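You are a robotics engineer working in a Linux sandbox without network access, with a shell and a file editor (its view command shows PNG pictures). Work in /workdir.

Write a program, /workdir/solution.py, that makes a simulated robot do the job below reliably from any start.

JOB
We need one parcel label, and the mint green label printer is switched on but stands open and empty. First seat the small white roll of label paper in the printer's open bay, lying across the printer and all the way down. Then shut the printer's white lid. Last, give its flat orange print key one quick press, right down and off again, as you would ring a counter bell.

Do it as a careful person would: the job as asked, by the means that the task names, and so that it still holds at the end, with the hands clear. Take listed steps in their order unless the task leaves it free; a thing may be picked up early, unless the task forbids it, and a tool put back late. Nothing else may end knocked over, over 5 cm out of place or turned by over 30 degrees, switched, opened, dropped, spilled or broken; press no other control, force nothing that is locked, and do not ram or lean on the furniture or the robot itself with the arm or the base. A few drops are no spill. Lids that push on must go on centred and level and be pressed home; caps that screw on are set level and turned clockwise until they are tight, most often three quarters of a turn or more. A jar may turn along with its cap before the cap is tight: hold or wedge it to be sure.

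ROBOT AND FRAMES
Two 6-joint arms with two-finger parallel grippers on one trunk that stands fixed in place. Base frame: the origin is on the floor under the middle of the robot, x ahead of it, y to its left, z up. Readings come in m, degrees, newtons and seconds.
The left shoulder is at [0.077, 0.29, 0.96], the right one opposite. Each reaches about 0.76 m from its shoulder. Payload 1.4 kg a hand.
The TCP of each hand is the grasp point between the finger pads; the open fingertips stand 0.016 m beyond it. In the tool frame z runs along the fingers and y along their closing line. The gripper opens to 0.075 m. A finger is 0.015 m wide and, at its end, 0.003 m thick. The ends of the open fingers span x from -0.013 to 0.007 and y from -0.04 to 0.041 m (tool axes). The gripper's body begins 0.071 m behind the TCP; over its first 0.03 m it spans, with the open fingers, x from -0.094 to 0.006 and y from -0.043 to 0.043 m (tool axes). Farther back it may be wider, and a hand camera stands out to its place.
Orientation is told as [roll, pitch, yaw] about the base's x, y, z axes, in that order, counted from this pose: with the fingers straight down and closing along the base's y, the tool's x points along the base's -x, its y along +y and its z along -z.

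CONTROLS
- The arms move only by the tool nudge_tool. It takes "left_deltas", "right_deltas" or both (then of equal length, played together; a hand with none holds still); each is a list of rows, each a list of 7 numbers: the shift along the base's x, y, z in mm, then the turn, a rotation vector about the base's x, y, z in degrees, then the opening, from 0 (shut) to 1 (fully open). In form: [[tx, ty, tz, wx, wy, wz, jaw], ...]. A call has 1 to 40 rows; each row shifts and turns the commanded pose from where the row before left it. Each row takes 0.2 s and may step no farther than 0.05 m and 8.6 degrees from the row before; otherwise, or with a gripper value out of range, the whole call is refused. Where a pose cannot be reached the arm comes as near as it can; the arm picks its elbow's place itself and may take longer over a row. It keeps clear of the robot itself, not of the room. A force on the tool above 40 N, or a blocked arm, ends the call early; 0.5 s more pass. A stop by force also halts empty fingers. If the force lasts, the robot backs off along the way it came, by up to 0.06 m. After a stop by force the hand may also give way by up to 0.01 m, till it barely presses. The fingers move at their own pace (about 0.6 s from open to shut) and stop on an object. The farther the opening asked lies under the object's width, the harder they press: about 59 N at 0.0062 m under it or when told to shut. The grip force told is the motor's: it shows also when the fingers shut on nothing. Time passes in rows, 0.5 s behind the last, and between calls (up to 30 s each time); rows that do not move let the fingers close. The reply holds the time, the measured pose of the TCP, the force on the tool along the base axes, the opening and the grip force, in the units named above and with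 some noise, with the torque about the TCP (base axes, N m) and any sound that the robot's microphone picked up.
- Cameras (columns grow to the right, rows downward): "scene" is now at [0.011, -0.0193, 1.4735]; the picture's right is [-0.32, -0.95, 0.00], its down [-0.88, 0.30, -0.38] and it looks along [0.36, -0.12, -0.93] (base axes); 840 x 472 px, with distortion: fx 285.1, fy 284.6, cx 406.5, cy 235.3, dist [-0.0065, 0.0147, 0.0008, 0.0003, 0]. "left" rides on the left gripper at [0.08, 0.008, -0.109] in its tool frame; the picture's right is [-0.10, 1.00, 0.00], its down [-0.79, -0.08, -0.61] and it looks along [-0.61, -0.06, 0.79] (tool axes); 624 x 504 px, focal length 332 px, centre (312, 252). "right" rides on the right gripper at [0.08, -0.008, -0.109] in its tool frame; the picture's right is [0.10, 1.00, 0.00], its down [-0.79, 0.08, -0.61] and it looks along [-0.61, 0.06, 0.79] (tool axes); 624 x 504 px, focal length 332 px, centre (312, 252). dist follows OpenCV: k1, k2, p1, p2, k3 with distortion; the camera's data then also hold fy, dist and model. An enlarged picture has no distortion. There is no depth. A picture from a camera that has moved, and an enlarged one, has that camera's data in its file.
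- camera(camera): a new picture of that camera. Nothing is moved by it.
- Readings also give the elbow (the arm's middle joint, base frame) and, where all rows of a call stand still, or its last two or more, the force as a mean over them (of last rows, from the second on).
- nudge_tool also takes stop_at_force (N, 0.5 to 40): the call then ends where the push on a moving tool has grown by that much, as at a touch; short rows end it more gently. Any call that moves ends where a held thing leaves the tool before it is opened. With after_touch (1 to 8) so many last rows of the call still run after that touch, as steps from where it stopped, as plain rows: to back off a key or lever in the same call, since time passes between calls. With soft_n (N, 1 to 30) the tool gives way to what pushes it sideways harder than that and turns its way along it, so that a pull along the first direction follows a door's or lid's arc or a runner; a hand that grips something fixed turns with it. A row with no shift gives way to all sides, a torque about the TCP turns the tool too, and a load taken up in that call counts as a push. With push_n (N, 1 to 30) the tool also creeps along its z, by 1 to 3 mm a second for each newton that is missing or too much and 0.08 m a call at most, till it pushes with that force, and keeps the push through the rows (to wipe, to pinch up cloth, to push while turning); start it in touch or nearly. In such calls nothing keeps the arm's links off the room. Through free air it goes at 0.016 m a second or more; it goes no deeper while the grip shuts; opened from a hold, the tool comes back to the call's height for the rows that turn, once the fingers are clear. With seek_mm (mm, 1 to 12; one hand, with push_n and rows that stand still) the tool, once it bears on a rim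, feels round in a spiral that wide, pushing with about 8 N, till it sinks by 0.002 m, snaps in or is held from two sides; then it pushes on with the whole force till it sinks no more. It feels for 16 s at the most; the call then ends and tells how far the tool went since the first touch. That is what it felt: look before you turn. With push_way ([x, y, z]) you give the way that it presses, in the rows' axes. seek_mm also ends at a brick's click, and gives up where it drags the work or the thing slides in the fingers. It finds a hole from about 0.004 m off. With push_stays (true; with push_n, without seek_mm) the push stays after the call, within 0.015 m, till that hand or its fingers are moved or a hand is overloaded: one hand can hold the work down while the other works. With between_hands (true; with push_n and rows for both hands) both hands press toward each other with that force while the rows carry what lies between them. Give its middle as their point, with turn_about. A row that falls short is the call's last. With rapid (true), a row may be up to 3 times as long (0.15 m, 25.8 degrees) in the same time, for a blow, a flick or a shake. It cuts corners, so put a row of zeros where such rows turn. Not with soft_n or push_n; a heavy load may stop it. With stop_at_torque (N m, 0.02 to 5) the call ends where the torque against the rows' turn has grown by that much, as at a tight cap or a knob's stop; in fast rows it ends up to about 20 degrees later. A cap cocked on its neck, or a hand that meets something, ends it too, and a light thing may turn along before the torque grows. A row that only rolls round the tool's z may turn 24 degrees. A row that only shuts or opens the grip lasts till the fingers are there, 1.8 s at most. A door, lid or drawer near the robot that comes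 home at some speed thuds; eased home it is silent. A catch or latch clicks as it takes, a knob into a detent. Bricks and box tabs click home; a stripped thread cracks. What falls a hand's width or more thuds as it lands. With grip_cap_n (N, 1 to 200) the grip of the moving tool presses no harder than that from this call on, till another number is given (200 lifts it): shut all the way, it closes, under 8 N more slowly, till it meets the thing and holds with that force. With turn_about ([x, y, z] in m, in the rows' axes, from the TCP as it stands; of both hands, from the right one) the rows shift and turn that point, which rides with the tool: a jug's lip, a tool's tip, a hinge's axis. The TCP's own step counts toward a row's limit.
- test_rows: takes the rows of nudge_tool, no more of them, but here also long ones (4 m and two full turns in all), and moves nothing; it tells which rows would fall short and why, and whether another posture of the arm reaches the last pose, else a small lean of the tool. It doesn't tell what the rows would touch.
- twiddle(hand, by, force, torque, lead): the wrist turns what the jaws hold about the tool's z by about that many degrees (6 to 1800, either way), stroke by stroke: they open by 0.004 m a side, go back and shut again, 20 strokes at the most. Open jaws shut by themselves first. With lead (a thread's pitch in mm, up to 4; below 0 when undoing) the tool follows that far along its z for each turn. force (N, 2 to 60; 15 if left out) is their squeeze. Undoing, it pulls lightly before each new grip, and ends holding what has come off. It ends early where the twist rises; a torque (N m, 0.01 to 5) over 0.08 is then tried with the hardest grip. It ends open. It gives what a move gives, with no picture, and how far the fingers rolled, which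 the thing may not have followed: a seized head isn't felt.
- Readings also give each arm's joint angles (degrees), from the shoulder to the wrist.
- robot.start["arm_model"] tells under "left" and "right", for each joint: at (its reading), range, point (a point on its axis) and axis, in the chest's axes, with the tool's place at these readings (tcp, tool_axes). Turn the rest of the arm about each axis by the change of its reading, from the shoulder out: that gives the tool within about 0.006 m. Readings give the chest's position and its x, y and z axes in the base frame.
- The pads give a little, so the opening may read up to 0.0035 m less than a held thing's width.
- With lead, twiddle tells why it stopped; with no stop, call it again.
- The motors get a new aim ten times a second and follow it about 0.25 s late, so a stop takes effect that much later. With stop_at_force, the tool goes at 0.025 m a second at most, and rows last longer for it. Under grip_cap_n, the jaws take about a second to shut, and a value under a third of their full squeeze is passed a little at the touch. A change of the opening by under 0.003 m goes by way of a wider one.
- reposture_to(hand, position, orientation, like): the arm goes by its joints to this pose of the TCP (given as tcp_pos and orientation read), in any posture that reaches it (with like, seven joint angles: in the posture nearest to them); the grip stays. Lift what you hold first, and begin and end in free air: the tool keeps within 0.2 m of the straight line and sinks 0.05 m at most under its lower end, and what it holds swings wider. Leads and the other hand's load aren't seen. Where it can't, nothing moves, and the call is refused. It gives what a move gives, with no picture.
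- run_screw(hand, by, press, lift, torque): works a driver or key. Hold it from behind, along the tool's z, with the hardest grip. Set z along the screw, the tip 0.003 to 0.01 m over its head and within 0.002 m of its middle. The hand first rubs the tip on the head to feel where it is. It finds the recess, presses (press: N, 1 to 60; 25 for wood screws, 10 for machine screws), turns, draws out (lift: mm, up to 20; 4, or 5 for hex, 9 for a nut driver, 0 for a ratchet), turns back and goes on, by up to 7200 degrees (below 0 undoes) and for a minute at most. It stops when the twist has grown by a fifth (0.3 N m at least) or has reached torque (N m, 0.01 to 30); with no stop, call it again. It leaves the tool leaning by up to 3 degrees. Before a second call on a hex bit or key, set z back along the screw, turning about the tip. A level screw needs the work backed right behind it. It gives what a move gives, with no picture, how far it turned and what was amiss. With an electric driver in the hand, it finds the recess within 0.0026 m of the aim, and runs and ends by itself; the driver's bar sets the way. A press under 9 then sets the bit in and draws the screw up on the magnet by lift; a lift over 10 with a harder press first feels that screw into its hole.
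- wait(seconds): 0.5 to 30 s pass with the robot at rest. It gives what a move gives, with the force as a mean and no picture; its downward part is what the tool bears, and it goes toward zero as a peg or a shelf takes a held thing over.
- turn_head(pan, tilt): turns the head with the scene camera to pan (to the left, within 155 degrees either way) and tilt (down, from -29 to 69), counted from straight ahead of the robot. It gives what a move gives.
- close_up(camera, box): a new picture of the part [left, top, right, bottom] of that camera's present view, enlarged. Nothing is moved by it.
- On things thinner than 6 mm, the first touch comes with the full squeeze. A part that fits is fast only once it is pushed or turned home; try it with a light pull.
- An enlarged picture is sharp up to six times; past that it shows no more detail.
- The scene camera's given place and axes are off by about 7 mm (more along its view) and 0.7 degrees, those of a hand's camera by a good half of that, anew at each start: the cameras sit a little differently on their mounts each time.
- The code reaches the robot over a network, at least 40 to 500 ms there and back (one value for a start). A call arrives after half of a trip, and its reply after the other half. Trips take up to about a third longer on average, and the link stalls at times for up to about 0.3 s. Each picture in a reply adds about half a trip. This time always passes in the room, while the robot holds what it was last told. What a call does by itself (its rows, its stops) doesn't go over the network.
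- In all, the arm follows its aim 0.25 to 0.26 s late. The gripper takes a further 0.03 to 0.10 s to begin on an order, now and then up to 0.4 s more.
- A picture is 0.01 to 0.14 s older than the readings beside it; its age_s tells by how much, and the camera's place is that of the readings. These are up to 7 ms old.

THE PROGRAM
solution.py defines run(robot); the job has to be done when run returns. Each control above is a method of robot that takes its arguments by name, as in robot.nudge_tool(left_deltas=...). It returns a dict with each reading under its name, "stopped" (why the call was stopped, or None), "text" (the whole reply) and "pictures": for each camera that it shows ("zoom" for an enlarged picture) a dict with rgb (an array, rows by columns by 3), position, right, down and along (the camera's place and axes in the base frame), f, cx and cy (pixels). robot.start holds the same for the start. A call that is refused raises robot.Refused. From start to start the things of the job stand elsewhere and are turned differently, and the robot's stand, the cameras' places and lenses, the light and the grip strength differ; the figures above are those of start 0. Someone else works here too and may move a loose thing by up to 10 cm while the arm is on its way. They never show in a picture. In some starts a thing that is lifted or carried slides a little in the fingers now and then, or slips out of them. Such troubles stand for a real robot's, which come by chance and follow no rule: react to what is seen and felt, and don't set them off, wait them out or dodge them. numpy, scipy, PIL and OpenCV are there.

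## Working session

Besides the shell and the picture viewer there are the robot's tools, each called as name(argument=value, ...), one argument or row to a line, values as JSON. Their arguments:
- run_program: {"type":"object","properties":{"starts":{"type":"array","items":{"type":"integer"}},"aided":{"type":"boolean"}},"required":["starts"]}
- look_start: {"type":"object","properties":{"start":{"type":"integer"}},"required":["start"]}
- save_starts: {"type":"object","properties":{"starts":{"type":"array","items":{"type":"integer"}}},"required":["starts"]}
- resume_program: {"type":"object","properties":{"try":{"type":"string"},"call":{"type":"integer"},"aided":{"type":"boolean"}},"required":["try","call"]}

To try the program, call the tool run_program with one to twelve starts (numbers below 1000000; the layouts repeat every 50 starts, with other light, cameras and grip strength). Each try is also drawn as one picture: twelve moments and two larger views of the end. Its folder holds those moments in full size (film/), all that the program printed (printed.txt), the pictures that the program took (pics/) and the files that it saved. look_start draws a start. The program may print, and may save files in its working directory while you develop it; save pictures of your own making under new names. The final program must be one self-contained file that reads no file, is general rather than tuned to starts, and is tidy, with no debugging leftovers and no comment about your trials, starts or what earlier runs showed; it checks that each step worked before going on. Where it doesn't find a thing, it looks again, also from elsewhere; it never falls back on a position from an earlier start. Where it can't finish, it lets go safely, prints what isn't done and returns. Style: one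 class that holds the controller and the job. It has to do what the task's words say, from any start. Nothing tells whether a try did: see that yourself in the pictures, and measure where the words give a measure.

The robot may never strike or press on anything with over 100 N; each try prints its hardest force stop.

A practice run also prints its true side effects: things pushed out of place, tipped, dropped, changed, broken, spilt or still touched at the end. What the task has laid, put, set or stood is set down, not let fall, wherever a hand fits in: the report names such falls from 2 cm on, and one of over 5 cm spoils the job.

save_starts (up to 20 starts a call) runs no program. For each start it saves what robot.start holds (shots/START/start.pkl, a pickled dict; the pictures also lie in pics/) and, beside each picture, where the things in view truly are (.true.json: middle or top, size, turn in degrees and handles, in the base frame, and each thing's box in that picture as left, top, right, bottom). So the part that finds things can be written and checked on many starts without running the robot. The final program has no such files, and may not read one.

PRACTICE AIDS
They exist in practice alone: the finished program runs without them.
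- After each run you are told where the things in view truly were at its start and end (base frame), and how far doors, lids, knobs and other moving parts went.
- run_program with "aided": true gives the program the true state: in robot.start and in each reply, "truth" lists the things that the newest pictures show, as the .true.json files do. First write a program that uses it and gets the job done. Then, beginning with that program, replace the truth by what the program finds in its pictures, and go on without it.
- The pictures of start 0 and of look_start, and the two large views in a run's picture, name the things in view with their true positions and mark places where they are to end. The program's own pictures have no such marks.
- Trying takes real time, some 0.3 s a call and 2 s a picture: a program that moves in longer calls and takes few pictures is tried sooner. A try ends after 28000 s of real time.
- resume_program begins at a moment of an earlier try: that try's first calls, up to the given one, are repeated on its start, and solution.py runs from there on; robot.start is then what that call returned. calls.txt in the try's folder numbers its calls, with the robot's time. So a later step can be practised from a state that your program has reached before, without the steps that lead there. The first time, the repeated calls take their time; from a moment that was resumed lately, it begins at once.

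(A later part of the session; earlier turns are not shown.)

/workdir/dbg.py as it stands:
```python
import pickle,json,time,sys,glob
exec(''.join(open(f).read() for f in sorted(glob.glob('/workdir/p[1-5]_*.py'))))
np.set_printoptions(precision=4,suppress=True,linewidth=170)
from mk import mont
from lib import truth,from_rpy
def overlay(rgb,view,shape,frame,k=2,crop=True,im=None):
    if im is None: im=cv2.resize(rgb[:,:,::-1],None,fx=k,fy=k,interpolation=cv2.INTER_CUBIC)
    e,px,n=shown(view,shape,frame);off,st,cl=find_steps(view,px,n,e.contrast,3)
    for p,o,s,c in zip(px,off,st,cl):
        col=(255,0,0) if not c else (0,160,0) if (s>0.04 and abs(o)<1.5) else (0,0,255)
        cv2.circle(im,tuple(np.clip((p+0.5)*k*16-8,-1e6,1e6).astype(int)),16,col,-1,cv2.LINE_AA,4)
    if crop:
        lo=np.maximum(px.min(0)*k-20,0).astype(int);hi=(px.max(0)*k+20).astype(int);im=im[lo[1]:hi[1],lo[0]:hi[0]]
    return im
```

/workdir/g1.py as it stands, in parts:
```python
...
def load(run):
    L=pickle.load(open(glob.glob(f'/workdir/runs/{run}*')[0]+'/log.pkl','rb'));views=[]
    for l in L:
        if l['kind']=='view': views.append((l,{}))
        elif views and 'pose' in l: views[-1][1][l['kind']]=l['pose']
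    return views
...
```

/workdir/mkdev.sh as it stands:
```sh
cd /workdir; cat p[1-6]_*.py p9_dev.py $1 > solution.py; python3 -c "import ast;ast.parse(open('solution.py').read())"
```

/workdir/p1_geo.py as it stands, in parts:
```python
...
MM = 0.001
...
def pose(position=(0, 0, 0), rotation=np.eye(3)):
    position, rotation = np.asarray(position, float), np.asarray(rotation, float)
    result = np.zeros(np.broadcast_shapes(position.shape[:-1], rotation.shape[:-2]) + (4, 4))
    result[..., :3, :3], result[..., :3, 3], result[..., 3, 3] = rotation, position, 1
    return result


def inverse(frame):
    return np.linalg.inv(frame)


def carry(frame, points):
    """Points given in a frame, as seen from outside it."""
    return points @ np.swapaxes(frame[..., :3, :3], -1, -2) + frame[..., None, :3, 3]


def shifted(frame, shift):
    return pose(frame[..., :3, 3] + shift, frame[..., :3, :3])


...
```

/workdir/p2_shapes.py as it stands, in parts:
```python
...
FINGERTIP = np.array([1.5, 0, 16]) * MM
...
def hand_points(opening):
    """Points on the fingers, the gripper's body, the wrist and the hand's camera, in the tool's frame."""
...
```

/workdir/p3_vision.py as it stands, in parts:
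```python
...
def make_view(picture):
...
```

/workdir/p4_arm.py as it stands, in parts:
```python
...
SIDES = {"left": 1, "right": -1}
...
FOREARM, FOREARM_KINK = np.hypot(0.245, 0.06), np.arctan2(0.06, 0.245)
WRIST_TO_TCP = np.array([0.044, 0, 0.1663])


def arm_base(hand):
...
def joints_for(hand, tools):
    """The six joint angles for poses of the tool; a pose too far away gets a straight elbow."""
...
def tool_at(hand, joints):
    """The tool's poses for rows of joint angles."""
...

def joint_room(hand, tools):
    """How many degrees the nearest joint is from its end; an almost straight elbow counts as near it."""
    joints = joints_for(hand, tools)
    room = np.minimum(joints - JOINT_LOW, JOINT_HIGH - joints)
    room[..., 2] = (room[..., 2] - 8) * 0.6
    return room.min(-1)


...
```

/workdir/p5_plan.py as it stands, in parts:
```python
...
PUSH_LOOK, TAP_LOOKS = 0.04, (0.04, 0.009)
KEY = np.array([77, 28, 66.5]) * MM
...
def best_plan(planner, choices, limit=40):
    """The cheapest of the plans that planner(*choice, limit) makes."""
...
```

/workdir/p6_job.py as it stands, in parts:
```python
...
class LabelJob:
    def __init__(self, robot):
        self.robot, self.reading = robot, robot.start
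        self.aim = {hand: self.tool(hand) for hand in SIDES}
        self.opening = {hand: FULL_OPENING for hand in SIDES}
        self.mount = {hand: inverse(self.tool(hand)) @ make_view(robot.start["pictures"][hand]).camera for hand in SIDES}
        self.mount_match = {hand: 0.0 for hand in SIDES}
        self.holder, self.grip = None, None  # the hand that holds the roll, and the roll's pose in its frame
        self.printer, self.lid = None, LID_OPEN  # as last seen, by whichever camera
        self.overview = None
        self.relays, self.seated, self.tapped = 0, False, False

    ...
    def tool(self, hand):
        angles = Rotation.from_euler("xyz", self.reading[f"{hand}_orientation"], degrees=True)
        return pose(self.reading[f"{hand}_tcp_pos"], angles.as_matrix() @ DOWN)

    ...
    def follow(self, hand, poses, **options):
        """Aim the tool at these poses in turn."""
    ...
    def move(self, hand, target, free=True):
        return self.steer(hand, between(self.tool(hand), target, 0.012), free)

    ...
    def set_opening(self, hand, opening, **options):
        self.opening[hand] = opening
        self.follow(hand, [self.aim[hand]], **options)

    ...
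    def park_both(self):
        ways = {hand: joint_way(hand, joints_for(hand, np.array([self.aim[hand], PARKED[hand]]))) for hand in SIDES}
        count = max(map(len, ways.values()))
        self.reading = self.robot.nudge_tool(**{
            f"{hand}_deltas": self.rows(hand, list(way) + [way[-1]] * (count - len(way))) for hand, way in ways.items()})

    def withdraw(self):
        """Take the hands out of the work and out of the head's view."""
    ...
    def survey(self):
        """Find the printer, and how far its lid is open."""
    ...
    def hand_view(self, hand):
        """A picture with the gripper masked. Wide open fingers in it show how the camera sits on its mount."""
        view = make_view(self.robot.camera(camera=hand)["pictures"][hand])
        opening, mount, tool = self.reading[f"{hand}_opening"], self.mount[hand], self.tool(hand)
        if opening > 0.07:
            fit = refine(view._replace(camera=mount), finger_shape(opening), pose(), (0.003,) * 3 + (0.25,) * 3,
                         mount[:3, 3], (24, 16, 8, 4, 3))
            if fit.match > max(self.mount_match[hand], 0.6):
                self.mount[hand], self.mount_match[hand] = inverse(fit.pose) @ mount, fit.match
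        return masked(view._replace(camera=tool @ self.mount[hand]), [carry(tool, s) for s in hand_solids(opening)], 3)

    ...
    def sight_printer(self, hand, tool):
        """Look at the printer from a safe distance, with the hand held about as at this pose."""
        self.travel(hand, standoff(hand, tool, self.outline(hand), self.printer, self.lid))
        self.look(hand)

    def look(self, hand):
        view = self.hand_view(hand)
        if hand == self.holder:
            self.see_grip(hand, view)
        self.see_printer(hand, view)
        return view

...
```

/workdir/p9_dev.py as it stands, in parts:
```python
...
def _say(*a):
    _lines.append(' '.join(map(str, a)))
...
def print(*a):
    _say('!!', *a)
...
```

```bash
cd /workdir; python3 - <<'E'
s=open('p4_arm.py').read()
s=s.replace('''WRIST_TO_TCP = np.array([0.044, 0, 0.1663])
''','''WRIST_TO_TCP = np.array([0.044, 0, 0.1663])
JOINT_STIFFNESS = np.array([80, 80, 80, 10, 10, 10])  # N m per radian
''')
s=s.replace('''def joint_room(hand, tools):''','''def pressing(hand, tool):
    """How far each soft joint's aim must lead for the fingertips to press straight down with one newton,
    and how far they sink by that lead in free air."""
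    nudged = tool_at(hand, joints_for(hand, tool) + np.vstack([np.zeros(6), 0.1 * np.eye(6)]))
    heights = carry(nudged, FINGERTIP[None])[:, 0, 2]
    levers = (heights[0] - heights[1:]) / np.radians(0.1)
    return np.degrees(levers / JOINT_STIFFNESS), (levers ** 2 / JOINT_STIFFNESS).sum()


def joint_room(hand, tools):''')
open('p4_arm.py','w').write(s)
E
cat > e9.py <<'E'

def _run(self):
    self.park_both(); self.survey()
    plan = best_plan(plan_tap, [(hand, self.printer) for hand in SIDES]); hand = plan.hand
    self.sight_printer(hand, self.printer @ shifted(plan.pose, TAP_LOOKS[0] * Z))
    self.set_opening(hand, 0)
    def off(): return (carry(inverse(self.printer) @ self.tool(hand), FINGERTIP[None]) - carry(plan.pose, FINGERTIP[None]))[0]
    def low(): return carry(inverse(self.printer) @ self.tool(hand), hand_points(0))[:, 2].min() - KEY[2] - 0.0009
    def push(forces): self.follow(hand, tool_at(hand, joints_for(hand, self.aim[hand]) + np.outer(forces, lead)))
    lead, sink = pressing(hand, self.printer @ plan.pose)
    _say('XX lean', round(np.degrees(np.arccos(-plan.pose[2, 2]))), hand, 'lead', lead, 'mm/N', round(sink * 1e3, 1))
    def line(h): return tool_at(hand, joints_for(hand, self.printer @ plan.pose) - lead * h / sink)
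    self.move(hand, self.printer @ shifted(plan.pose, 0.03 * Z)); self.look(hand)
    for prof in ([0.3, 1.5, 3.2, 6], [0.3, 2, 6], [0.5, 5], [1.5, 6], [0.3, 3, 9]):
        out = []
        for rep in range(4):
            self.move(hand, line(0.025)); self.move(hand, line(0.012))
            if rep == 0: self.look(hand)
            for k in range(5):
                if low() < 0.0035: break
                push([min(low() - 0.002, 0.006) / sink])
                if 'click' in self.reading['text']: out.append('EARLY')
            if rep == 0: self.look(hand)
            o, h = off(), low()
            try: push(np.r_[max(h, 0) / sink + np.array(prof), -2 - 0.015 / sink])
            except Setback: out.append('STOP')
            out.append(f"{self.reading['text'].count('click')}({o[0]*1e3:.0f},{o[1]*1e3:.0f},{h*1e3:.1f})")
        _say('XX', prof, *out)
    self.withdraw()
LabelJob.run = _run
E
sh mkdev.sh e9.py
```

```text
(no output)
```

run_program(
  starts=[5,9,10,8],
  aided=true,
)

```text
start 5: the program ran to its end; ended at 158 s after 120 calls; force stops 0; side effects: none; picture: runs/018_start5/film.png
truly, at the start (base frame, m): thermal label roll middle [0.548, -0.271, 0.766], turned 86.0 degrees; printer roll bay top [0.615, -0.003, 0.762], turned 6.0 degrees; printer roll lid middle [0.61, 0.049, 0.846], turned to 105.0 degrees (shut 0.0, open 105.0); print key middle [0.65, -0.077, 0.813], slid to -0.0 (shut 0.0, open 0.002); printer power switch middle [0.609, -0.066, 0.813], slid to 0.012 (shut 0.0, open 0.012); label printer middle [0.621, -0.061, 0.779], turned 6.0 degrees
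truly, at the end (base frame, m): thermal label roll middle [0.548, -0.271, 0.766], turned 86.0 degrees; printer roll bay top [0.615, -0.003, 0.762], turned 6.0 degrees; printer roll lid middle [0.61, 0.05, 0.846], turned to 105.0 degrees (shut 0.0, open 105.0); print key middle [0.65, -0.077, 0.814], slid to -0.0 (shut 0.0, open 0.002)
truly, parts that move: printer roll lid turns from 0 (shut) to 105 (open) degrees: 105 at the start, 105 to 105 on the way, 105 at the end; print key slides from 0 (shut) to 2 (open) mm: -0 at the start, -0 to 0.5 on the way, -0 at the end; printer power switch slides from 0 (shut) to 12 (open) mm: 12 at the start, 12 to 12 on the way, 12 at the end; wax warmer switch slides from 0 (shut) to 12 (open) mm: 0 at the start, 0 to 0 on the way, 0 at the end

start 9: the program ran to its end; ended at 131 s after 122 calls; force stops 1, the hardest at 40 N; side effects: none; picture: runs/018_start9/film.png
truly, at the start (base frame, m): thermal label roll middle [0.486, -0.279, 0.766], turned 141.0 degrees; printer roll lid middle [0.721, 0.023, 0.846], turned to 105.0 degrees (shut 0.0, open 105.0); print key middle [0.598, -0.028, 0.813], slid to -0.0 (shut 0.0, open 0.002); printer power switch middle [0.605, 0.014, 0.813], slid to 0.012 (shut 0.0, open 0.012); label printer middle [0.611, 0.003, 0.779], turned -80.0 degrees
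truly, at the end (base frame, m): thermal label roll middle [0.486, -0.279, 0.766], turned 141.0 degrees; printer roll lid middle [0.721, 0.023, 0.846], turned to 105.0 degrees (shut 0.0, open 105.0); print key middle [0.598, -0.028, 0.814], slid to -0.0 (shut 0.0, open 0.002)
truly, parts that move: printer roll lid turns from 0 (shut) to 105 (open) degrees: 105 at the start, 105 to 105 on the way, 105 at the end; print key slides from 0 (shut) to 2 (open) mm: -0 at the start, -0 to 1 on the way, -0 at the end; printer power switch slides from 0 (shut) to 12 (open) mm: 12 at the start, 12 to 12 on the way, 12 at the end

start 10: the program ran to its end; ended at 133 s after 121 calls; force stops 1, the hardest at 40 N; side effects: none; picture: runs/018_start10/film.png
truly, at the start (base frame, m): thermal label roll middle [0.454, -0.162, 0.766], turned 30.0 degrees; printer roll bay top [0.397, -0.005, 0.762], turned 65.0 degrees; printer roll lid middle [0.349, 0.017, 0.846], turned to 105.0 degrees (shut 0.0, open 105.0); print key middle [0.479, -0.013, 0.813], slid to -0.0 (shut 0.0, open 0.002); printer power switch middle [0.448, -0.043, 0.813], slid to 0.012 (shut 0.0, open 0.012); label printer middle [0.45, -0.03, 0.779], turned 65.0 degrees
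truly, at the end (base frame, m): thermal label roll middle [0.454, -0.162, 0.766], turned 30.0 degrees; printer roll bay top [0.397, -0.005, 0.762], turned 65.0 degrees; printer roll lid middle [0.349, 0.017, 0.846], turned to 105.0 degrees (shut 0.0, open 105.0); print key middle [0.478, -0.013, 0.814], slid to -0.0 (shut 0.0, open 0.002)
truly, parts that move: printer roll lid turns from 0 (shut) to 105 (open) degrees: 105 at the start, 105 to 105 on the way, 105 at the end; print key slides from 0 (shut) to 2 (open) mm: -0 at the start, -0 to 2.2 on the way, -0 at the end; printer power switch slides from 0 (shut) to 12 (open) mm: 12 at the start, 12 to 12 on the way, 12 at the end

start 8: the program ran to its end; ended at 140 s after 119 calls; force stops 0; side effects: none; picture: runs/018_start8/film.png
truly, at the start (base frame, m): thermal label roll middle [0.358, -0.039, 0.766], turned -33.0 degrees; printer roll bay top [0.459, 0.142, 0.762], turned -141.0 degrees; printer roll lid middle [0.492, 0.101, 0.846], turned to 105.0 degrees (shut 0.0, open 105.0); print key middle [0.389, 0.185, 0.813], slid to -0.0 (shut 0.0, open 0.002); printer power switch middle [0.43, 0.198, 0.813], slid to 0.012 (shut 0.0, open 0.012); label printer middle [0.422, 0.188, 0.779], turned -141.0 degrees; index card middle [0.64, 0.39, 0.751], turned -87.0 degrees
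truly, at the end (base frame, m): thermal label roll middle [0.358, -0.039, 0.766], turned -33.0 degrees; printer roll bay top [0.459, 0.142, 0.762], turned -141.0 degrees; printer roll lid middle [0.492, 0.101, 0.846], turned to 105.0 degrees (shut 0.0, open 105.0); print key middle [0.389, 0.185, 0.814], slid to -0.0 (shut 0.0, open 0.002); printer power switch middle [0.43, 0.198, 0.813], slid to 0.012 (shut 0.0, open 0.012); label printer middle [0.423, 0.188, 0.779], turned -141.0 degrees
truly, parts that move: printer roll lid turns from 0 (shut) to 105 (open) degrees: 105 at the start, 105 to 105 on the way, 105 at the end; print key slides from 0 (shut) to 2 (open) mm: -0 at the start, -0 to 0.4 on the way, -0 at the end; printer power switch slides from 0 (shut) to 12 (open) mm: 12 at the start, 12 to 12 on the way, 12 at the end
```

```bash
cd /workdir; for r in runs/018*; do echo $r; grep XX $r/dev.txt; done; grep -n -B4 stopped runs/018*/dev.txt | cut -c1-200 | head -30
```

```text
runs/018_start10
XX lean 0 right lead [0.  0.3 0.2 0.  0.3 0. ] mm/N 4.0
XX [0.3, 1.5, 3.2, 6] 1(1,-1,0.9) 2(-0,1,1.0) EARLY 0(0,2,-0.1) 3(-1,1,0.0)
XX [0.3, 2, 6] 4(1,0,0.9) 2(-0,0,2.0) 1(-3,-1,0.6) 1(-2,1,2.9)
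XX [0.5, 5] 3(2,2,2.4) 2(1,1,2.8) 2(-1,1,1.1) 3(-1,0,-0.1)
XX [1.5, 6] 3(-1,4,2.7) 2(-1,2,2.9) 1(-1,0,2.4) STOP 3(0,2,3.3)
XX [0.3, 3, 9] 1(-0,2,2.4) 1(-2,0,-0.1) 2(0,-1,1.3) 1(-1,0,2.3)
runs/018_start5
XX lean 32 right lead [ 0.   0.4  0.3  0.9 -0.2  0.1] mm/N 9.1
XX [0.3, 1.5, 3.2, 6] 1(-0,1,0.4) 1(-0,1,0.3) 1(-2,3,3.2) 2(-2,2,2.6)
XX [0.3, 2, 6] 1(2,1,0.8) 1(1,-0,1.4) 1(0,1,2.9) 2(1,2,3.0)
XX [0.5, 5] 1(-2,0,-0.1) 1(-1,-2,2.6) 2(-1,1,2.2) 2(-0,1,3.1)
XX [1.5, 6] 2(0,-0,0.4) 2(-1,1,1.6) 2(-1,0,1.7) 1(-2,1,2.4)
XX [0.3, 3, 9] 1(1,1,1.1) 2(1,-0,0.8) 1(-0,1,0.9) 2(1,1,1.3)
runs/018_start8
XX lean 0 left lead [-0.   0.2  0.1 -0.2 -0.3 -0. ] mm/N 2.0
XX [0.3, 1.5, 3.2, 6] 1(3,-3,1.7) 1(1,-2,1.3) 1(1,-2,3.2) 1(1,-1,-0.1)
XX [0.3, 2, 6] 1(-1,-1,2.6) 1(1,-2,1.6) 1(0,-0,2.1) 1(-0,-1,2.5)
XX [0.5, 5] 1(2,-1,0.3) 1(1,-2,2.2) 1(-0,-2,2.6) 1(0,-3,2.7)
XX [1.5, 6] 1(1,-2,1.8) 1(2,-2,3.2) 1(1,-1,1.0) 1(2,-1,0.3)
XX [0.3, 3, 9] 1(1,-3,2.1) 1(0,-2,1.9) 1(1,-1,0.8) 1(2,-1,0.4)
runs/018_start9
XX lean 24 right lead [ 0.   0.4  0.3  0.6 -0.2  0.1] mm/N 7.0
XX [0.3, 1.5, 3.2, 6] 2(-1,-1,1.2) 3(-2,-0,0.9) 3(-1,-1,0.3) 1(-0,-1,1.0)
XX [0.3, 2, 6] 1(-0,1,0.4) 3(-3,-1,0.9) 2(-3,-0,3.4) 1(-2,0,3.3)
XX [0.5, 5] STOP 3(4,3,1.4) 2(0,-0,2.6) 1(5,-1,3.1) 3(0,-1,1.2)
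XX [1.5, 6] 1(2,-4,2.8) 2(-0,-1,0.6) 1(-1,0,1.4) 1(-0,1,1.2)
XX [0.3, 3, 9] 1(-1,2,1.5) 1(-1,3,2.1) 1(-0,1,2.2) 1(-0,-0,2.2)
runs/018_start10/dev.txt-97-  t102.2 r n2 d [ 4  6 15] Fz -2.2 op 0.0001   miss [1.2 1.1 0.2]
runs/018_start10/dev.txt-98-  t103.2 r n2 d [ -7 -10 -28] Fz -1.4 op 0.0001   miss [-0.7  0.3  0.9]
runs/018_start10/dev.txt-99-  t104.0 r n1 d [-2 -2 -6] Fz -0.1 op 0.0001  
runs/018_start10/dev.txt-100-  t105.0 r n1 d [-1 -1 -3] Fz 1.0 op 0.0001  
runs/018_start10/dev.txt:101:  t106.0 r n3 d [ 6  9 23] Fz 1.8 op 0.0002 stopped in row 3 (right hand): the force on the tool passed its limit at 40 N (the readings are from after the stop); the comma
--
runs/018_start9/dev.txt-58-  t64.2 r n1 d [-3 -1 -4] Fz 0.3 op 0.0002  
runs/018_start9/dev.txt-59-  t65.0 r n1 d [-2 -1 -3] Fz 0.1 op 0.0002  
runs/018_start9/dev.txt-60-  t65.9 r n1 d [-1  0 -2] Fz 1.1 op 0.0002  
runs/018_start9/dev.txt-61-view 9 right 0.98 printer [668.1  13.1 736.9] y-166.9 [3.2 0.3] tip [79.  33.  70.4]
runs/018_start9/dev.txt:62:  t67.2 r n3 d [17  6 29] Fz 1.2 op 0.0002 stopped in row 3 (right hand): the force on the tool passed its limit at 40 N (the readings are from after the stop); the commande
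```

```bash
cd /workdir; cat runs/015_start10/calls.txt | tail -60 | cut -c1-150; grep -n "click\|==" runs/015_start10/dev.txt | cut -c1-220; python3 - <<'E'
import pickle
L=pickle.load(open('/workdir/runs/015_start10/log.pkl','rb'))
v=[l for l in L if l['kind']=='view']
for i,l in list(enumerate(v))[-16:]: print(i,l['hand'],l['t'],list(l['truth']))
E
```

```text
59 117.7 s nudge_tool
60 117.8 s camera
61 118.8 s nudge_tool
62 118.9 s camera
63 120.1 s nudge_tool
64 120.2 s camera
65 122.4 s nudge_tool
66 123.6 s nudge_tool
67 123.7 s camera
68 129.3 s nudge_tool
69 130.3 s nudge_tool
70 131.4 s turn_head
71 131.6 s camera
72 131.7 s close_up
73 140.6 s nudge_tool
74 140.7 s camera
75 143.3 s nudge_tool
76 144.7 s nudge_tool
77 147.9 s nudge_tool
78 149.1 s nudge_tool
79 154.0 s nudge_tool
80 155.2 s nudge_tool
81 156.3 s turn_head
82 156.4 s camera
83 156.6 s close_up
84 164.2 s nudge_tool
85 164.3 s camera
86 166.5 s nudge_tool
87 166.6 s camera
88 168.0 s nudge_tool
89 168.1 s camera
90 169.2 s nudge_tool
91 173.6 s nudge_tool
92 174.8 s nudge_tool
93 175.9 s turn_head
94 176.0 s camera
95 176.2 s close_up
96 183.5 s nudge_tool
97 183.6 s camera
98 186.7 s nudge_tool
99 186.8 s camera
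100 188.2 s nudge_tool
101 188.3 s camera
102 189.5 s nudge_tool
103 193.8 s nudge_tool
104 195.0 s nudge_tool
105 196.1 s turn_head
106 196.2 s camera
107 196.4 s close_up
108 204.8 s nudge_tool
109 204.9 s camera
110 206.4 s nudge_tool
111 206.5 s camera
112 207.9 s nudge_tool
113 208.0 s camera
114 209.0 s nudge_tool
115 209.1 s camera
116 210.3 s nudge_tool
117 215.2 s nudge_tool
118 216.4 s nudge_tool
5:== pick right 10
24:== pick right 10
33:== seat right
56:== seat right
89:== shut_lid
94:  t147.9 l n13 d [ 87 -51 -49] Fz 6.7 op 0.0001  ['heard: click'] miss [-1.2  1.   6. ]
100:== tap_key
107:  t169.2 r n3 d [ 5  0 26] Fz 1.6 op 0.0001 stopped in row 2 (right hand): the force on the tool passed its limit at 40 N (the readings are from after the stop); the commanded pose is now the measured one ['heard: cl
113:== tap_key
120:  t189.5 r n3 d [ 4  0 27] Fz 0.4 op 0.0001 stopped in row 2 (right hand): the force on the tool passed its limit at 40 N (the readings are from after the stop); the commanded pose is now the measured one ['heard: cl
126:== tap_key
135:  t210.3 r n3 d [ 2  1 15] Fz 1.1 op 0.0001 stopped in row 2 (right hand): the force on the tool passed its limit at 40 N (the readings are from after the stop); the commanded pose is now the measured one ['heard: cl
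33 head 156.3 ['thermal label roll', 'printer roll bay', 'printer roll lid', 'print key']
34 zoom 156.3 ['thermal label roll', 'printer roll bay', 'printer roll lid', 'print key']
35 right 164.2 ['thermal label roll', 'printer roll bay', 'printer roll lid', 'print key', 'printer power switch', 'label printer', 'cardboard offcut', 'index card']
36 right 166.5 ['thermal label roll', 'printer roll bay', 'printer roll lid', 'print key', 'printer power switch', 'label printer', 'cardboard offcut', 'index card']
37 right 168.0 ['thermal label roll', 'printer roll bay', 'printer roll lid', 'print key', 'printer power switch', 'label printer', 'cardboard offcut', 'index card']
38 head 175.9 ['thermal label roll', 'printer roll bay', 'printer roll lid', 'print key']
39 zoom 175.9 ['thermal label roll', 'printer roll bay', 'printer roll lid', 'print key']
40 right 183.5 ['thermal label roll', 'printer roll bay', 'printer roll lid', 'print key', 'printer power switch', 'label printer', 'cardboard offcut', 'index card']
41 right 186.7 ['thermal label roll', 'printer roll bay', 'printer roll lid', 'print key', 'printer power switch', 'label printer', 'cardboard offcut', 'index card']
42 right 188.2 ['thermal label roll', 'printer roll bay', 'printer roll lid', 'print key', 'printer power switch', 'label printer', 'cardboard offcut', 'index card', 'block eraser']
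43 head 196.1 ['thermal label roll', 'printer roll bay', 'printer roll lid', 'print key']
44 zoom 196.1 ['thermal label roll', 'printer roll bay', 'printer roll lid', 'print key']
45 right 204.8 ['thermal label roll', 'printer roll bay', 'printer roll lid', 'print key', 'printer power switch', 'label printer', 'cardboard offcut', 'index card']
46 right 206.4 ['thermal label roll', 'printer roll bay', 'printer roll lid', 'print key', 'printer power switch', 'label printer', 'cardboard offcut', 'index card']
47 right 207.9 ['thermal label roll', 'printer roll bay', 'printer roll lid', 'print key', 'printer power switch', 'label printer', 'cardboard offcut', 'index card']
48 right 209.0 ['thermal label roll', 'printer roll bay', 'printer roll lid', 'print key', 'printer power switch', 'label printer', 'cardboard offcut', 'index card']
```

```bash
cd /workdir; python3 - <<'E'
s=open('p6_job.py').read()
s=s.replace('''        self.mount = {hand: inverse(self.tool(hand)) @ make_view(robot.start["pictures"][hand]).camera for hand in SIDES}
''','''        self.mount = {}  # each hand's camera in the tool's frame
''')
s=s.replace('''        opening, mount, tool = self.reading[f"{hand}_opening"], self.mount[hand], self.tool(hand)
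''','''        opening, tool = self.reading[f"{hand}_opening"], self.tool(hand)
        mount = self.mount.setdefault(hand, inverse(tool) @ view.camera)
''')
open('p6_job.py','w').write(s)
E
cat > e10.py <<'E'

def _run(self):
    self.lid = 0
    self.survey()
    plan = best_plan(plan_tap, [(hand, self.printer) for hand in SIDES]); hand = plan.hand
    self.sight_printer(hand, self.printer @ shifted(plan.pose, TAP_LOOKS[0] * Z))
    self.set_opening(hand, 0)
    def off(): return (carry(inverse(self.printer) @ self.tool(hand), FINGERTIP[None]) - carry(plan.pose, FINGERTIP[None]))[0]
    def low(): return carry(inverse(self.printer) @ self.tool(hand), hand_points(0))[:, 2].min() - KEY[2] - 0.0009
    def push(forces): self.follow(hand, tool_at(hand, joints_for(hand, self.aim[hand]) + np.outer(forces, lead)))
    lead, sink = pressing(hand, self.printer @ plan.pose)
    def line(h): return tool_at(hand, joints_for(hand, self.printer @ plan.pose) - lead * h / sink)
    self.move(hand, self.printer @ shifted(plan.pose, 0.03 * Z)); self.look(hand)
    def hover():
        self.move(hand, line(0.025)); self.move(hand, line(0.012)); self.look(hand)
        for k in range(5):
            if low() < 0.0035: break
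            push([min(low() - 0.002, 0.006) / sink])
        return max(low(), 0)
    def tray(n):
        for k in range(n):
            v = self.hand_view(hand); _say('XX', list(_truth))
            self.reading = self.robot.wait(seconds=1); _say('XX', self.reading['text'].split('\n')[-2:])
    for prof in ([0.3, 3, 9], [0.3, 3, 9], [0.3, 3, 9] + [9] * 15):
        h = hover()
        try: push(np.r_[h / sink + np.array(prof), -2 - 0.015 / sink])
        except Setback: pass
        tray(3)
    for prof in ([0.3, 1.5, 3.2, 6], [0.3, 3, 9], [0.5, 5]):
        out = []
        for rep in range(5):
            h = hover()
            try:
                push(h / sink + np.array(prof)); a = self.reading['text'].count('click')
                push([-prof[-1] - 2 - (h + 0.015) / sink]); out.append((a, self.reading['text'].count('click')))
            except Setback: out.append('STOP')
        _say('XX', prof, *out)
    tray(1)
    self.withdraw()
LabelJob.run = _run
E
sh mkdev.sh e10.py
```

```text
(no output)
```

resume_program(
  try="015_start10",
  call=80,
  aided=true,
)

```text
start 10: the program ran to its end; ended at 306 s after 147 calls; force stops 0; side effects: none; picture: runs/019_start10/film.png
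truly, at the start (base frame, m): thermal label roll middle [0.454, -0.162, 0.766], turned 30.0 degrees; printer roll bay top [0.397, -0.005, 0.762], turned 65.0 degrees; printer roll lid middle [0.349, 0.017, 0.846], turned to 105.0 degrees (shut 0.0, open 105.0); print key middle [0.479, -0.013, 0.813], slid to -0.0 (shut 0.0, open 0.002); printer power switch middle [0.448, -0.043, 0.813], slid to 0.012 (shut 0.0, open 0.012); label printer middle [0.45, -0.03, 0.779], turned 65.0 degrees
truly, at the end (base frame, m): thermal label roll middle [0.395, -0.006, 0.778], turned 63.0 degrees; printer roll bay top [0.397, -0.005, 0.762], turned 65.0 degrees; printer roll lid middle [0.396, -0.005, 0.802], turned to -0.0 degrees (shut 0.0, open 105.0); print key middle [0.478, -0.013, 0.814], slid to -0.0 (shut 0.0, open 0.002)
truly, parts that move: printer roll lid turns from 0 (shut) to 105 (open) degrees: 105 at the start, -0 to 105 on the way, -0 at the end; print key slides from 0 (shut) to 2 (open) mm: -0 at the start, -0 to 2.2 on the way, -0 at the end; printer power switch slides from 0 (shut) to 12 (open) mm: 12 at the start, 12 to 12 on the way, 12 at the end
```

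```bash
cd /workdir; grep "XX\|click\|view" runs/019*/dev.txt | cut -c1-200 | head -50; grep "XX \[0" runs/019*/dev.txt
```

```text
view 0 head 
view 1 zoom  <0.95/493> head printer [391.9  -9.6 752. ] y-26.0 [0. 0.] lid 0.0
view 2 right 0.87 <0.90/319> printer [397.   -2.3 751.4] y-26.1 [-0.7  0.5] tip [ 71.3  20.  106.5]
view 3 right 0.87 printer [397.2  -3.  751.4] y-26.2 [-0.7  0.4] tip [74.1 27.  94. ]
view 4 right 0.87 printer [397.4  -3.3 751. ] y-26.0 [-0.6  0.7] tip [78.3 34.5 80. ]
  t177.6 r n4 d [ 7  9 23] Fz -3.0 op 0.0001  ['heard: click, click']
view 5 right 0.87
XX ['thermal label roll', 'printer roll bay', 'printer roll lid', 'print key', 'printer power switch', 'label printer', 'cardboard offcut', 'index card', 'block eraser']
XX ['chest axes: [[1.0, 0.0, 0.0], [0.0, 1.0, 0.0], [0.0, 0.0, 1.0]]', 'head pan, tilt: [0.0, 55.0]']
view 6 right 0.87
XX ['thermal label roll', 'printer roll bay', 'printer roll lid', 'print key', 'printer power switch', 'label printer', 'cardboard offcut', 'index card', 'block eraser']
XX ['chest axes: [[1.0, 0.0, 0.0], [0.0, 1.0, 0.0], [0.0, 0.0, 1.0]]', 'head pan, tilt: [0.0, 55.0]']
view 7 right 0.87
XX ['thermal label roll', 'printer roll bay', 'printer roll lid', 'print key', 'printer power switch', 'label printer', 'cardboard offcut', 'index card', 'block eraser']
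XX ['chest axes: [[1.0, 0.0, 0.0], [0.0, 1.0, 0.0], [0.0, 0.0, 1.0]]', 'head pan, tilt: [0.0, 55.0]']
view 8 right 0.87 printer [396.7  -2.2 751. ] y-25.9 [-0.7  0.4] tip [79.4 33.  80.8]
  t188.2 r n4 d [ 6  9 23] Fz 0.0 op 0.0001  ['heard: click, click, click']
view 9 right 0.87
XX ['thermal label roll', 'printer roll bay', 'printer roll lid', 'print key', 'printer power switch', 'label printer', 'cardboard offcut', 'index card', 'block eraser']
XX ['chest axes: [[1.0, 0.0, 0.0], [0.0, 1.0, 0.0], [0.0, 0.0, 1.0]]', 'head pan, tilt: [0.0, 55.0]']
view 10 right 0.87
XX ['thermal label roll', 'printer roll bay', 'printer roll lid', 'print key', 'printer power switch', 'label printer', 'cardboard offcut', 'index card', 'block eraser']
XX ['chest axes: [[1.0, 0.0, 0.0], [0.0, 1.0, 0.0], [0.0, 0.0, 1.0]]', 'head pan, tilt: [0.0, 55.0]']
view 11 right 0.87
XX ['thermal label roll', 'printer roll bay', 'printer roll lid', 'print key', 'printer power switch', 'label printer', 'cardboard offcut', 'index card', 'block eraser']
XX ['chest axes: [[1.0, 0.0, 0.0], [0.0, 1.0, 0.0], [0.0, 0.0, 1.0]]', 'head pan, tilt: [0.0, 55.0]']
view 12 right 0.87 printer [395.9  -1.5 751.3] y-25.8 [-0.6  0.7] tip [79.1 35.  78.8]
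  t202.6 r n19 d [ 6  9 23] Fz 0.8 op 0.0001  ['heard: click, click']
view 13 right 0.87
XX ['thermal label roll', 'printer roll bay', 'printer roll lid', 'print key', 'printer power switch', 'label printer', 'cardboard offcut', 'index card', 'block eraser']
XX ['chest axes: [[1.0, 0.0, 0.0], [0.0, 1.0, 0.0], [0.0, 0.0, 1.0]]', 'head pan, tilt: [0.0, 55.0]']
view 14 right 0.87
XX ['thermal label roll', 'printer roll bay', 'printer roll lid', 'print key', 'printer power switch', 'label printer', 'cardboard offcut', 'index card', 'block eraser']
XX ['chest axes: [[1.0, 0.0, 0.0], [0.0, 1.0, 0.0], [0.0, 0.0, 1.0]]', 'head pan, tilt: [0.0, 55.0]']
view 15 right 0.87
XX ['thermal label roll', 'printer roll bay', 'printer roll lid', 'print key', 'printer power switch', 'label printer', 'cardboard offcut', 'index card', 'block eraser']
XX ['chest axes: [[1.0, 0.0, 0.0], [0.0, 1.0, 0.0], [0.0, 0.0, 1.0]]', 'head pan, tilt: [0.0, 55.0]']
view 16 right 0.87 printer [396.   -1.4 751.3] y-25.7 [-0.7  0.7] tip [81.  36.6 85.1]
  t214.3 r n4 d [ -8 -10 -24] Fz 6.1 op 0.0001  ['heard: click']
view 17 right 0.87 printer [396.3  -1.8 751.3] y-25.8 [-0.6  0.7] tip [75.7 32.3 74.6]
  t220.9 r n4 d [ -8 -10 -23] Fz 5.8 op 0.0001  ['heard: click']
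  t221.9 r n1 d [14 19 47] Fz -1.8 op 0.0001  ['heard: click']
view 18 right 0.87 printer [396.   -1.4 751.3] y-25.7 [-0.6  0.8] tip [76.2 33.3 75.9]
  t226.8 r n4 d [ -9 -11 -26] Fz 7.5 op 0.0001  ['heard: click']
view 19 right 0.87 printer [395.9  -1.7 751.2] y-25.7 [-0.6  0.7] tip [77.2 34.9 80.6]
  t233.5 r n4 d [ -8 -11 -26] Fz 5.0 op 0.0001  ['heard: click']
view 20 right 0.87 printer [395.9  -1.7 751.3] y-25.7 [-0.6  0.7] tip [78.2 35.5 76. ]
  t239.8 r n4 d [ -9 -11 -26] Fz 6.3 op 0.0001  ['heard: click']
XX [0.3, 1.5, 3.2, 6] (1, 0) (1, 1) (1, 0) (1, 0) (1, 0)
view 21 right 0.87 printer [395.9  -2.  751. ] y-25.7 [-0.6  0.7] tip [76.1 33.3 78.4]
XX [0.3, 1.5, 3.2, 6] (1, 0) (1, 1) (1, 0) (1, 0) (1, 0)
XX [0.3, 3, 9] (3, 0) (3, 0) (1, 0) (1, 0) (1, 0)
XX [0.5, 5] (2, 0) (1, 0) (2, 1) (3, 0) (2, 1)
```

```bash
cd /workdir; python3 lv.py 019 3,5,7,9,11,15 0.8
```

```text
(no output)
```

View /workdir/v/lv.png

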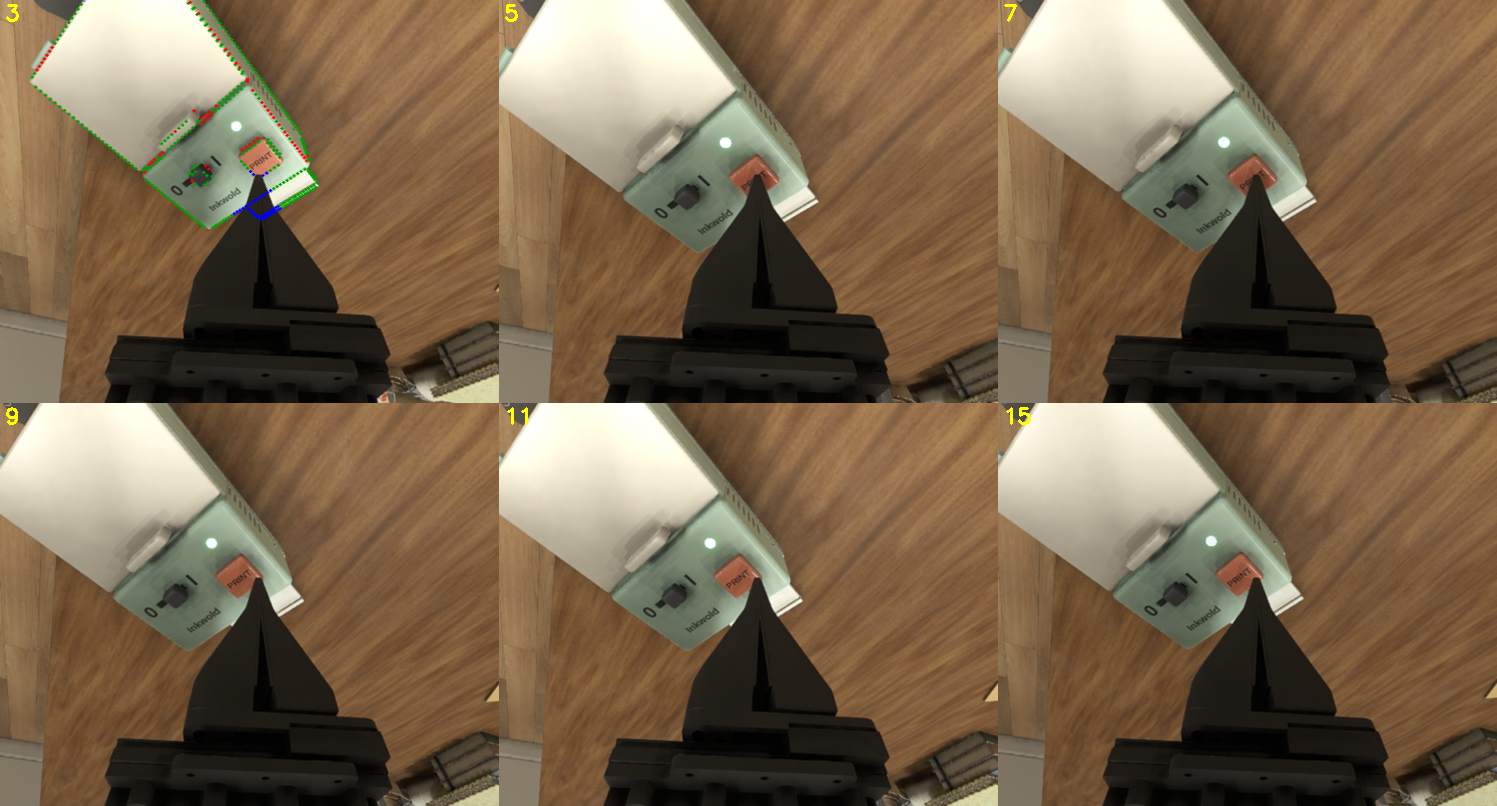

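```bash
cd /workdir; ls runs/019_start10/film; python3 - <<'E'
import cv2,glob
f=sorted(glob.glob('/workdir/runs/019_start10/film/*'))
for x in f: print(x,cv2.imread(x).shape if x.endswith('png') or x.endswith('jpg') else '')
E
```

```text
00_0s.png
01_27s.png
02_62s.png
03_74s.png
04_94s.png
05_123s.png
06_149s.png
07_176s.png
08_206s.png
09_230s.png
10_270s.png
11_306s.png
/workdir/runs/019_start10/film/00_0s.png (400, 640, 3)
/workdir/runs/019_start10/film/01_27s.png (400, 640, 3)
/workdir/runs/019_start10/film/02_62s.png (400, 640, 3)
/workdir/runs/019_start10/film/03_74s.png (400, 640, 3)
/workdir/runs/019_start10/film/04_94s.png (400, 640, 3)
/workdir/runs/019_start10/film/05_123s.png (400, 640, 3)
/workdir/runs/019_start10/film/06_149s.png (400, 640, 3)
/workdir/runs/019_start10/film/07_176s.png (400, 640, 3)
/workdir/runs/019_start10/film/08_206s.png (400, 640, 3)
/workdir/runs/019_start10/film/09_230s.png (400, 640, 3)
/workdir/runs/019_start10/film/10_270s.png (400, 640, 3)
/workdir/runs/019_start10/film/11_306s.png (400, 640, 3)
```

View /workdir/runs/019_start10/film.png

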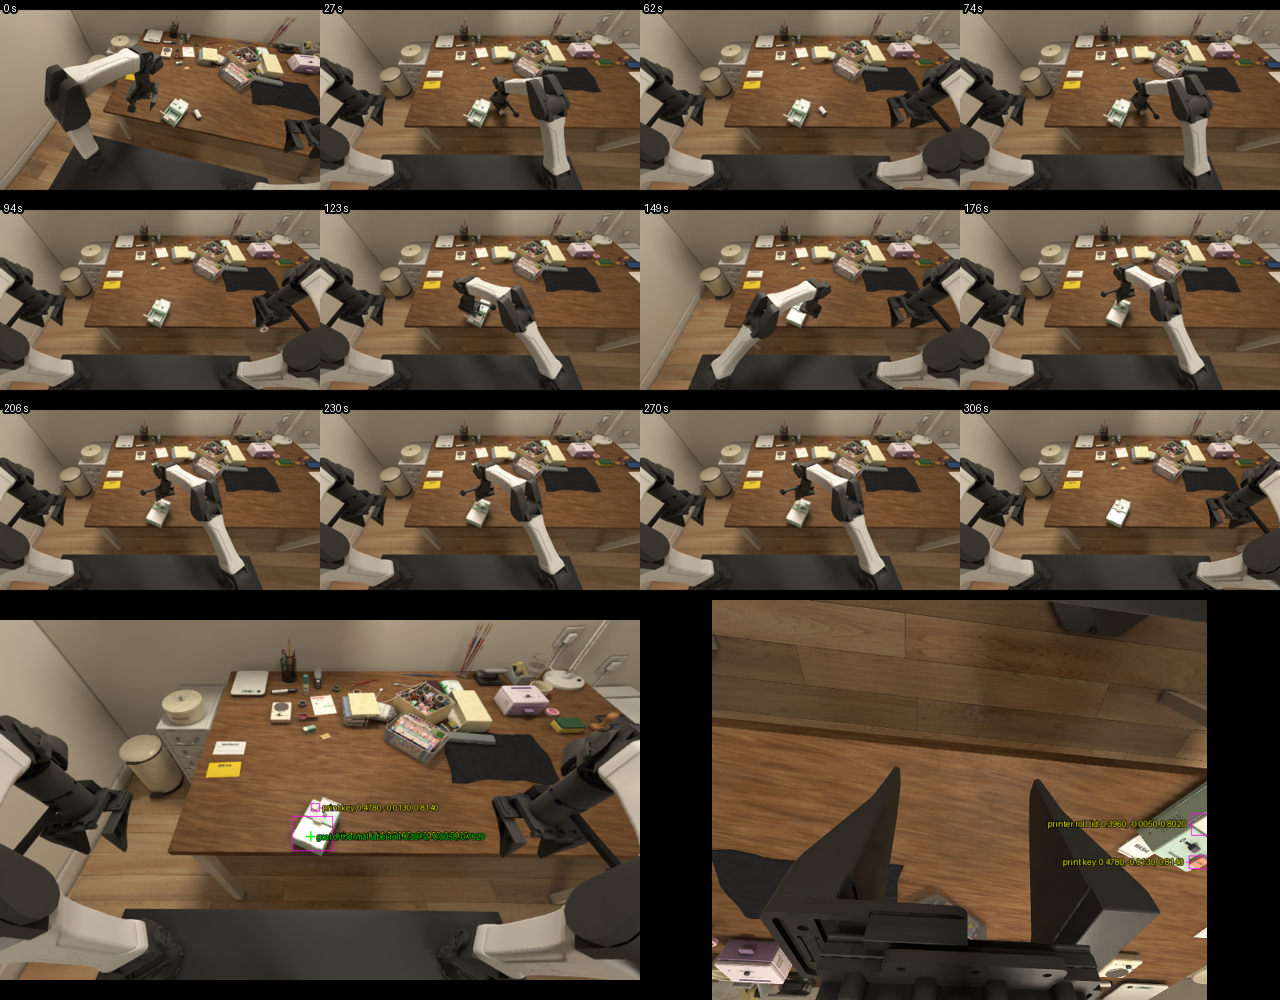

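```bash
cd /workdir; cat > e9.py <<'E'

def _run(self):
    self.park_both(); self.survey()
    plan = best_plan(plan_tap, [(hand, self.printer) for hand in SIDES]); hand = plan.hand
    self.sight_printer(hand, self.printer @ shifted(plan.pose, TAP_LOOKS[0] * Z))
    self.set_opening(hand, 0)
    def low(): return carry(inverse(self.printer) @ self.tool(hand), hand_points(0))[:, 2].min() - KEY[2] - 0.0009
    def aims(base, rows):
        rows = np.array(rows, float)
        return tool_at(hand, joints_for(hand, shifted(base, -np.outer(rows[:, 0] * MM, Z))) + np.outer(rows[:, 1], lead))
    lead, sink = pressing(hand, self.printer @ plan.pose)
    _say('XX lean', round(np.degrees(np.arccos(-plan.pose[2, 2]))), hand, 'lead', lead, 'mm/N', round(sink * 1e3, 1))
    def up(h): return self.printer @ shifted(plan.pose, h * Z)
    self.move(hand, up(0.03)); self.look(hand)
    def hover(look):
        self.move(hand, up(0.025)); self.move(hand, up(0.012))
        if look: self.look(hand)
        for k in range(5):
            if low() < 0.004: break
            self.follow(hand, [shifted(self.aim[hand], -min(low() - 0.0025, 0.005) * Z)])
        return shifted(self.aim[hand], -max(low(), 0) * Z)
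    def n(): return self.reading['text'].count('click')
    A = [(0.5, 0), (2, 1), (2.5, 2.5), (2.5, 6)]
    S = [(0, 0), (1.5, 0.5), (2.5, 1.2), (2.5, 2), (2.5, 3.5), (2.5, 6)]
    for name, down, back in (('A', A, [(-20, 0)]), ('S', S, [(2, 1), (-20, 0)]), ('S2', S, [(-8, -1), (-20, -1)]), ('F', [(1, 0), (2.5, 3), (2.5, 9)], [(-30, 0)]), ('B', None, None)):
        out = []
        for rep in range(6):
            base = hover(rep == 0)
            try:
                if down:
                    self.follow(hand, aims(base, down)); a = n()
                    self.follow(hand, aims(base, back)); out.append(f'{a}+{n()}')
                else:
                    self.follow(hand, aims(base, [(2, 0), (2, 4), (2, 8), (2, 12)]).tolist() and list(aims(base, [(2, 0), (2, 4), (2, 8), (2, 12)])) + [shifted(aims(base, [(2, 12)])[0], 0.025 * Z)], stop_at_force=5, after_touch=1)
                    out.append(f'nostop{n()}')
            except Setback: out.append(f'STOP{n()}')
        _say('XX', name, *out)
    self.withdraw()
LabelJob.run = _run
E
sh mkdev.sh e9.py
```

```text
(no output)
```

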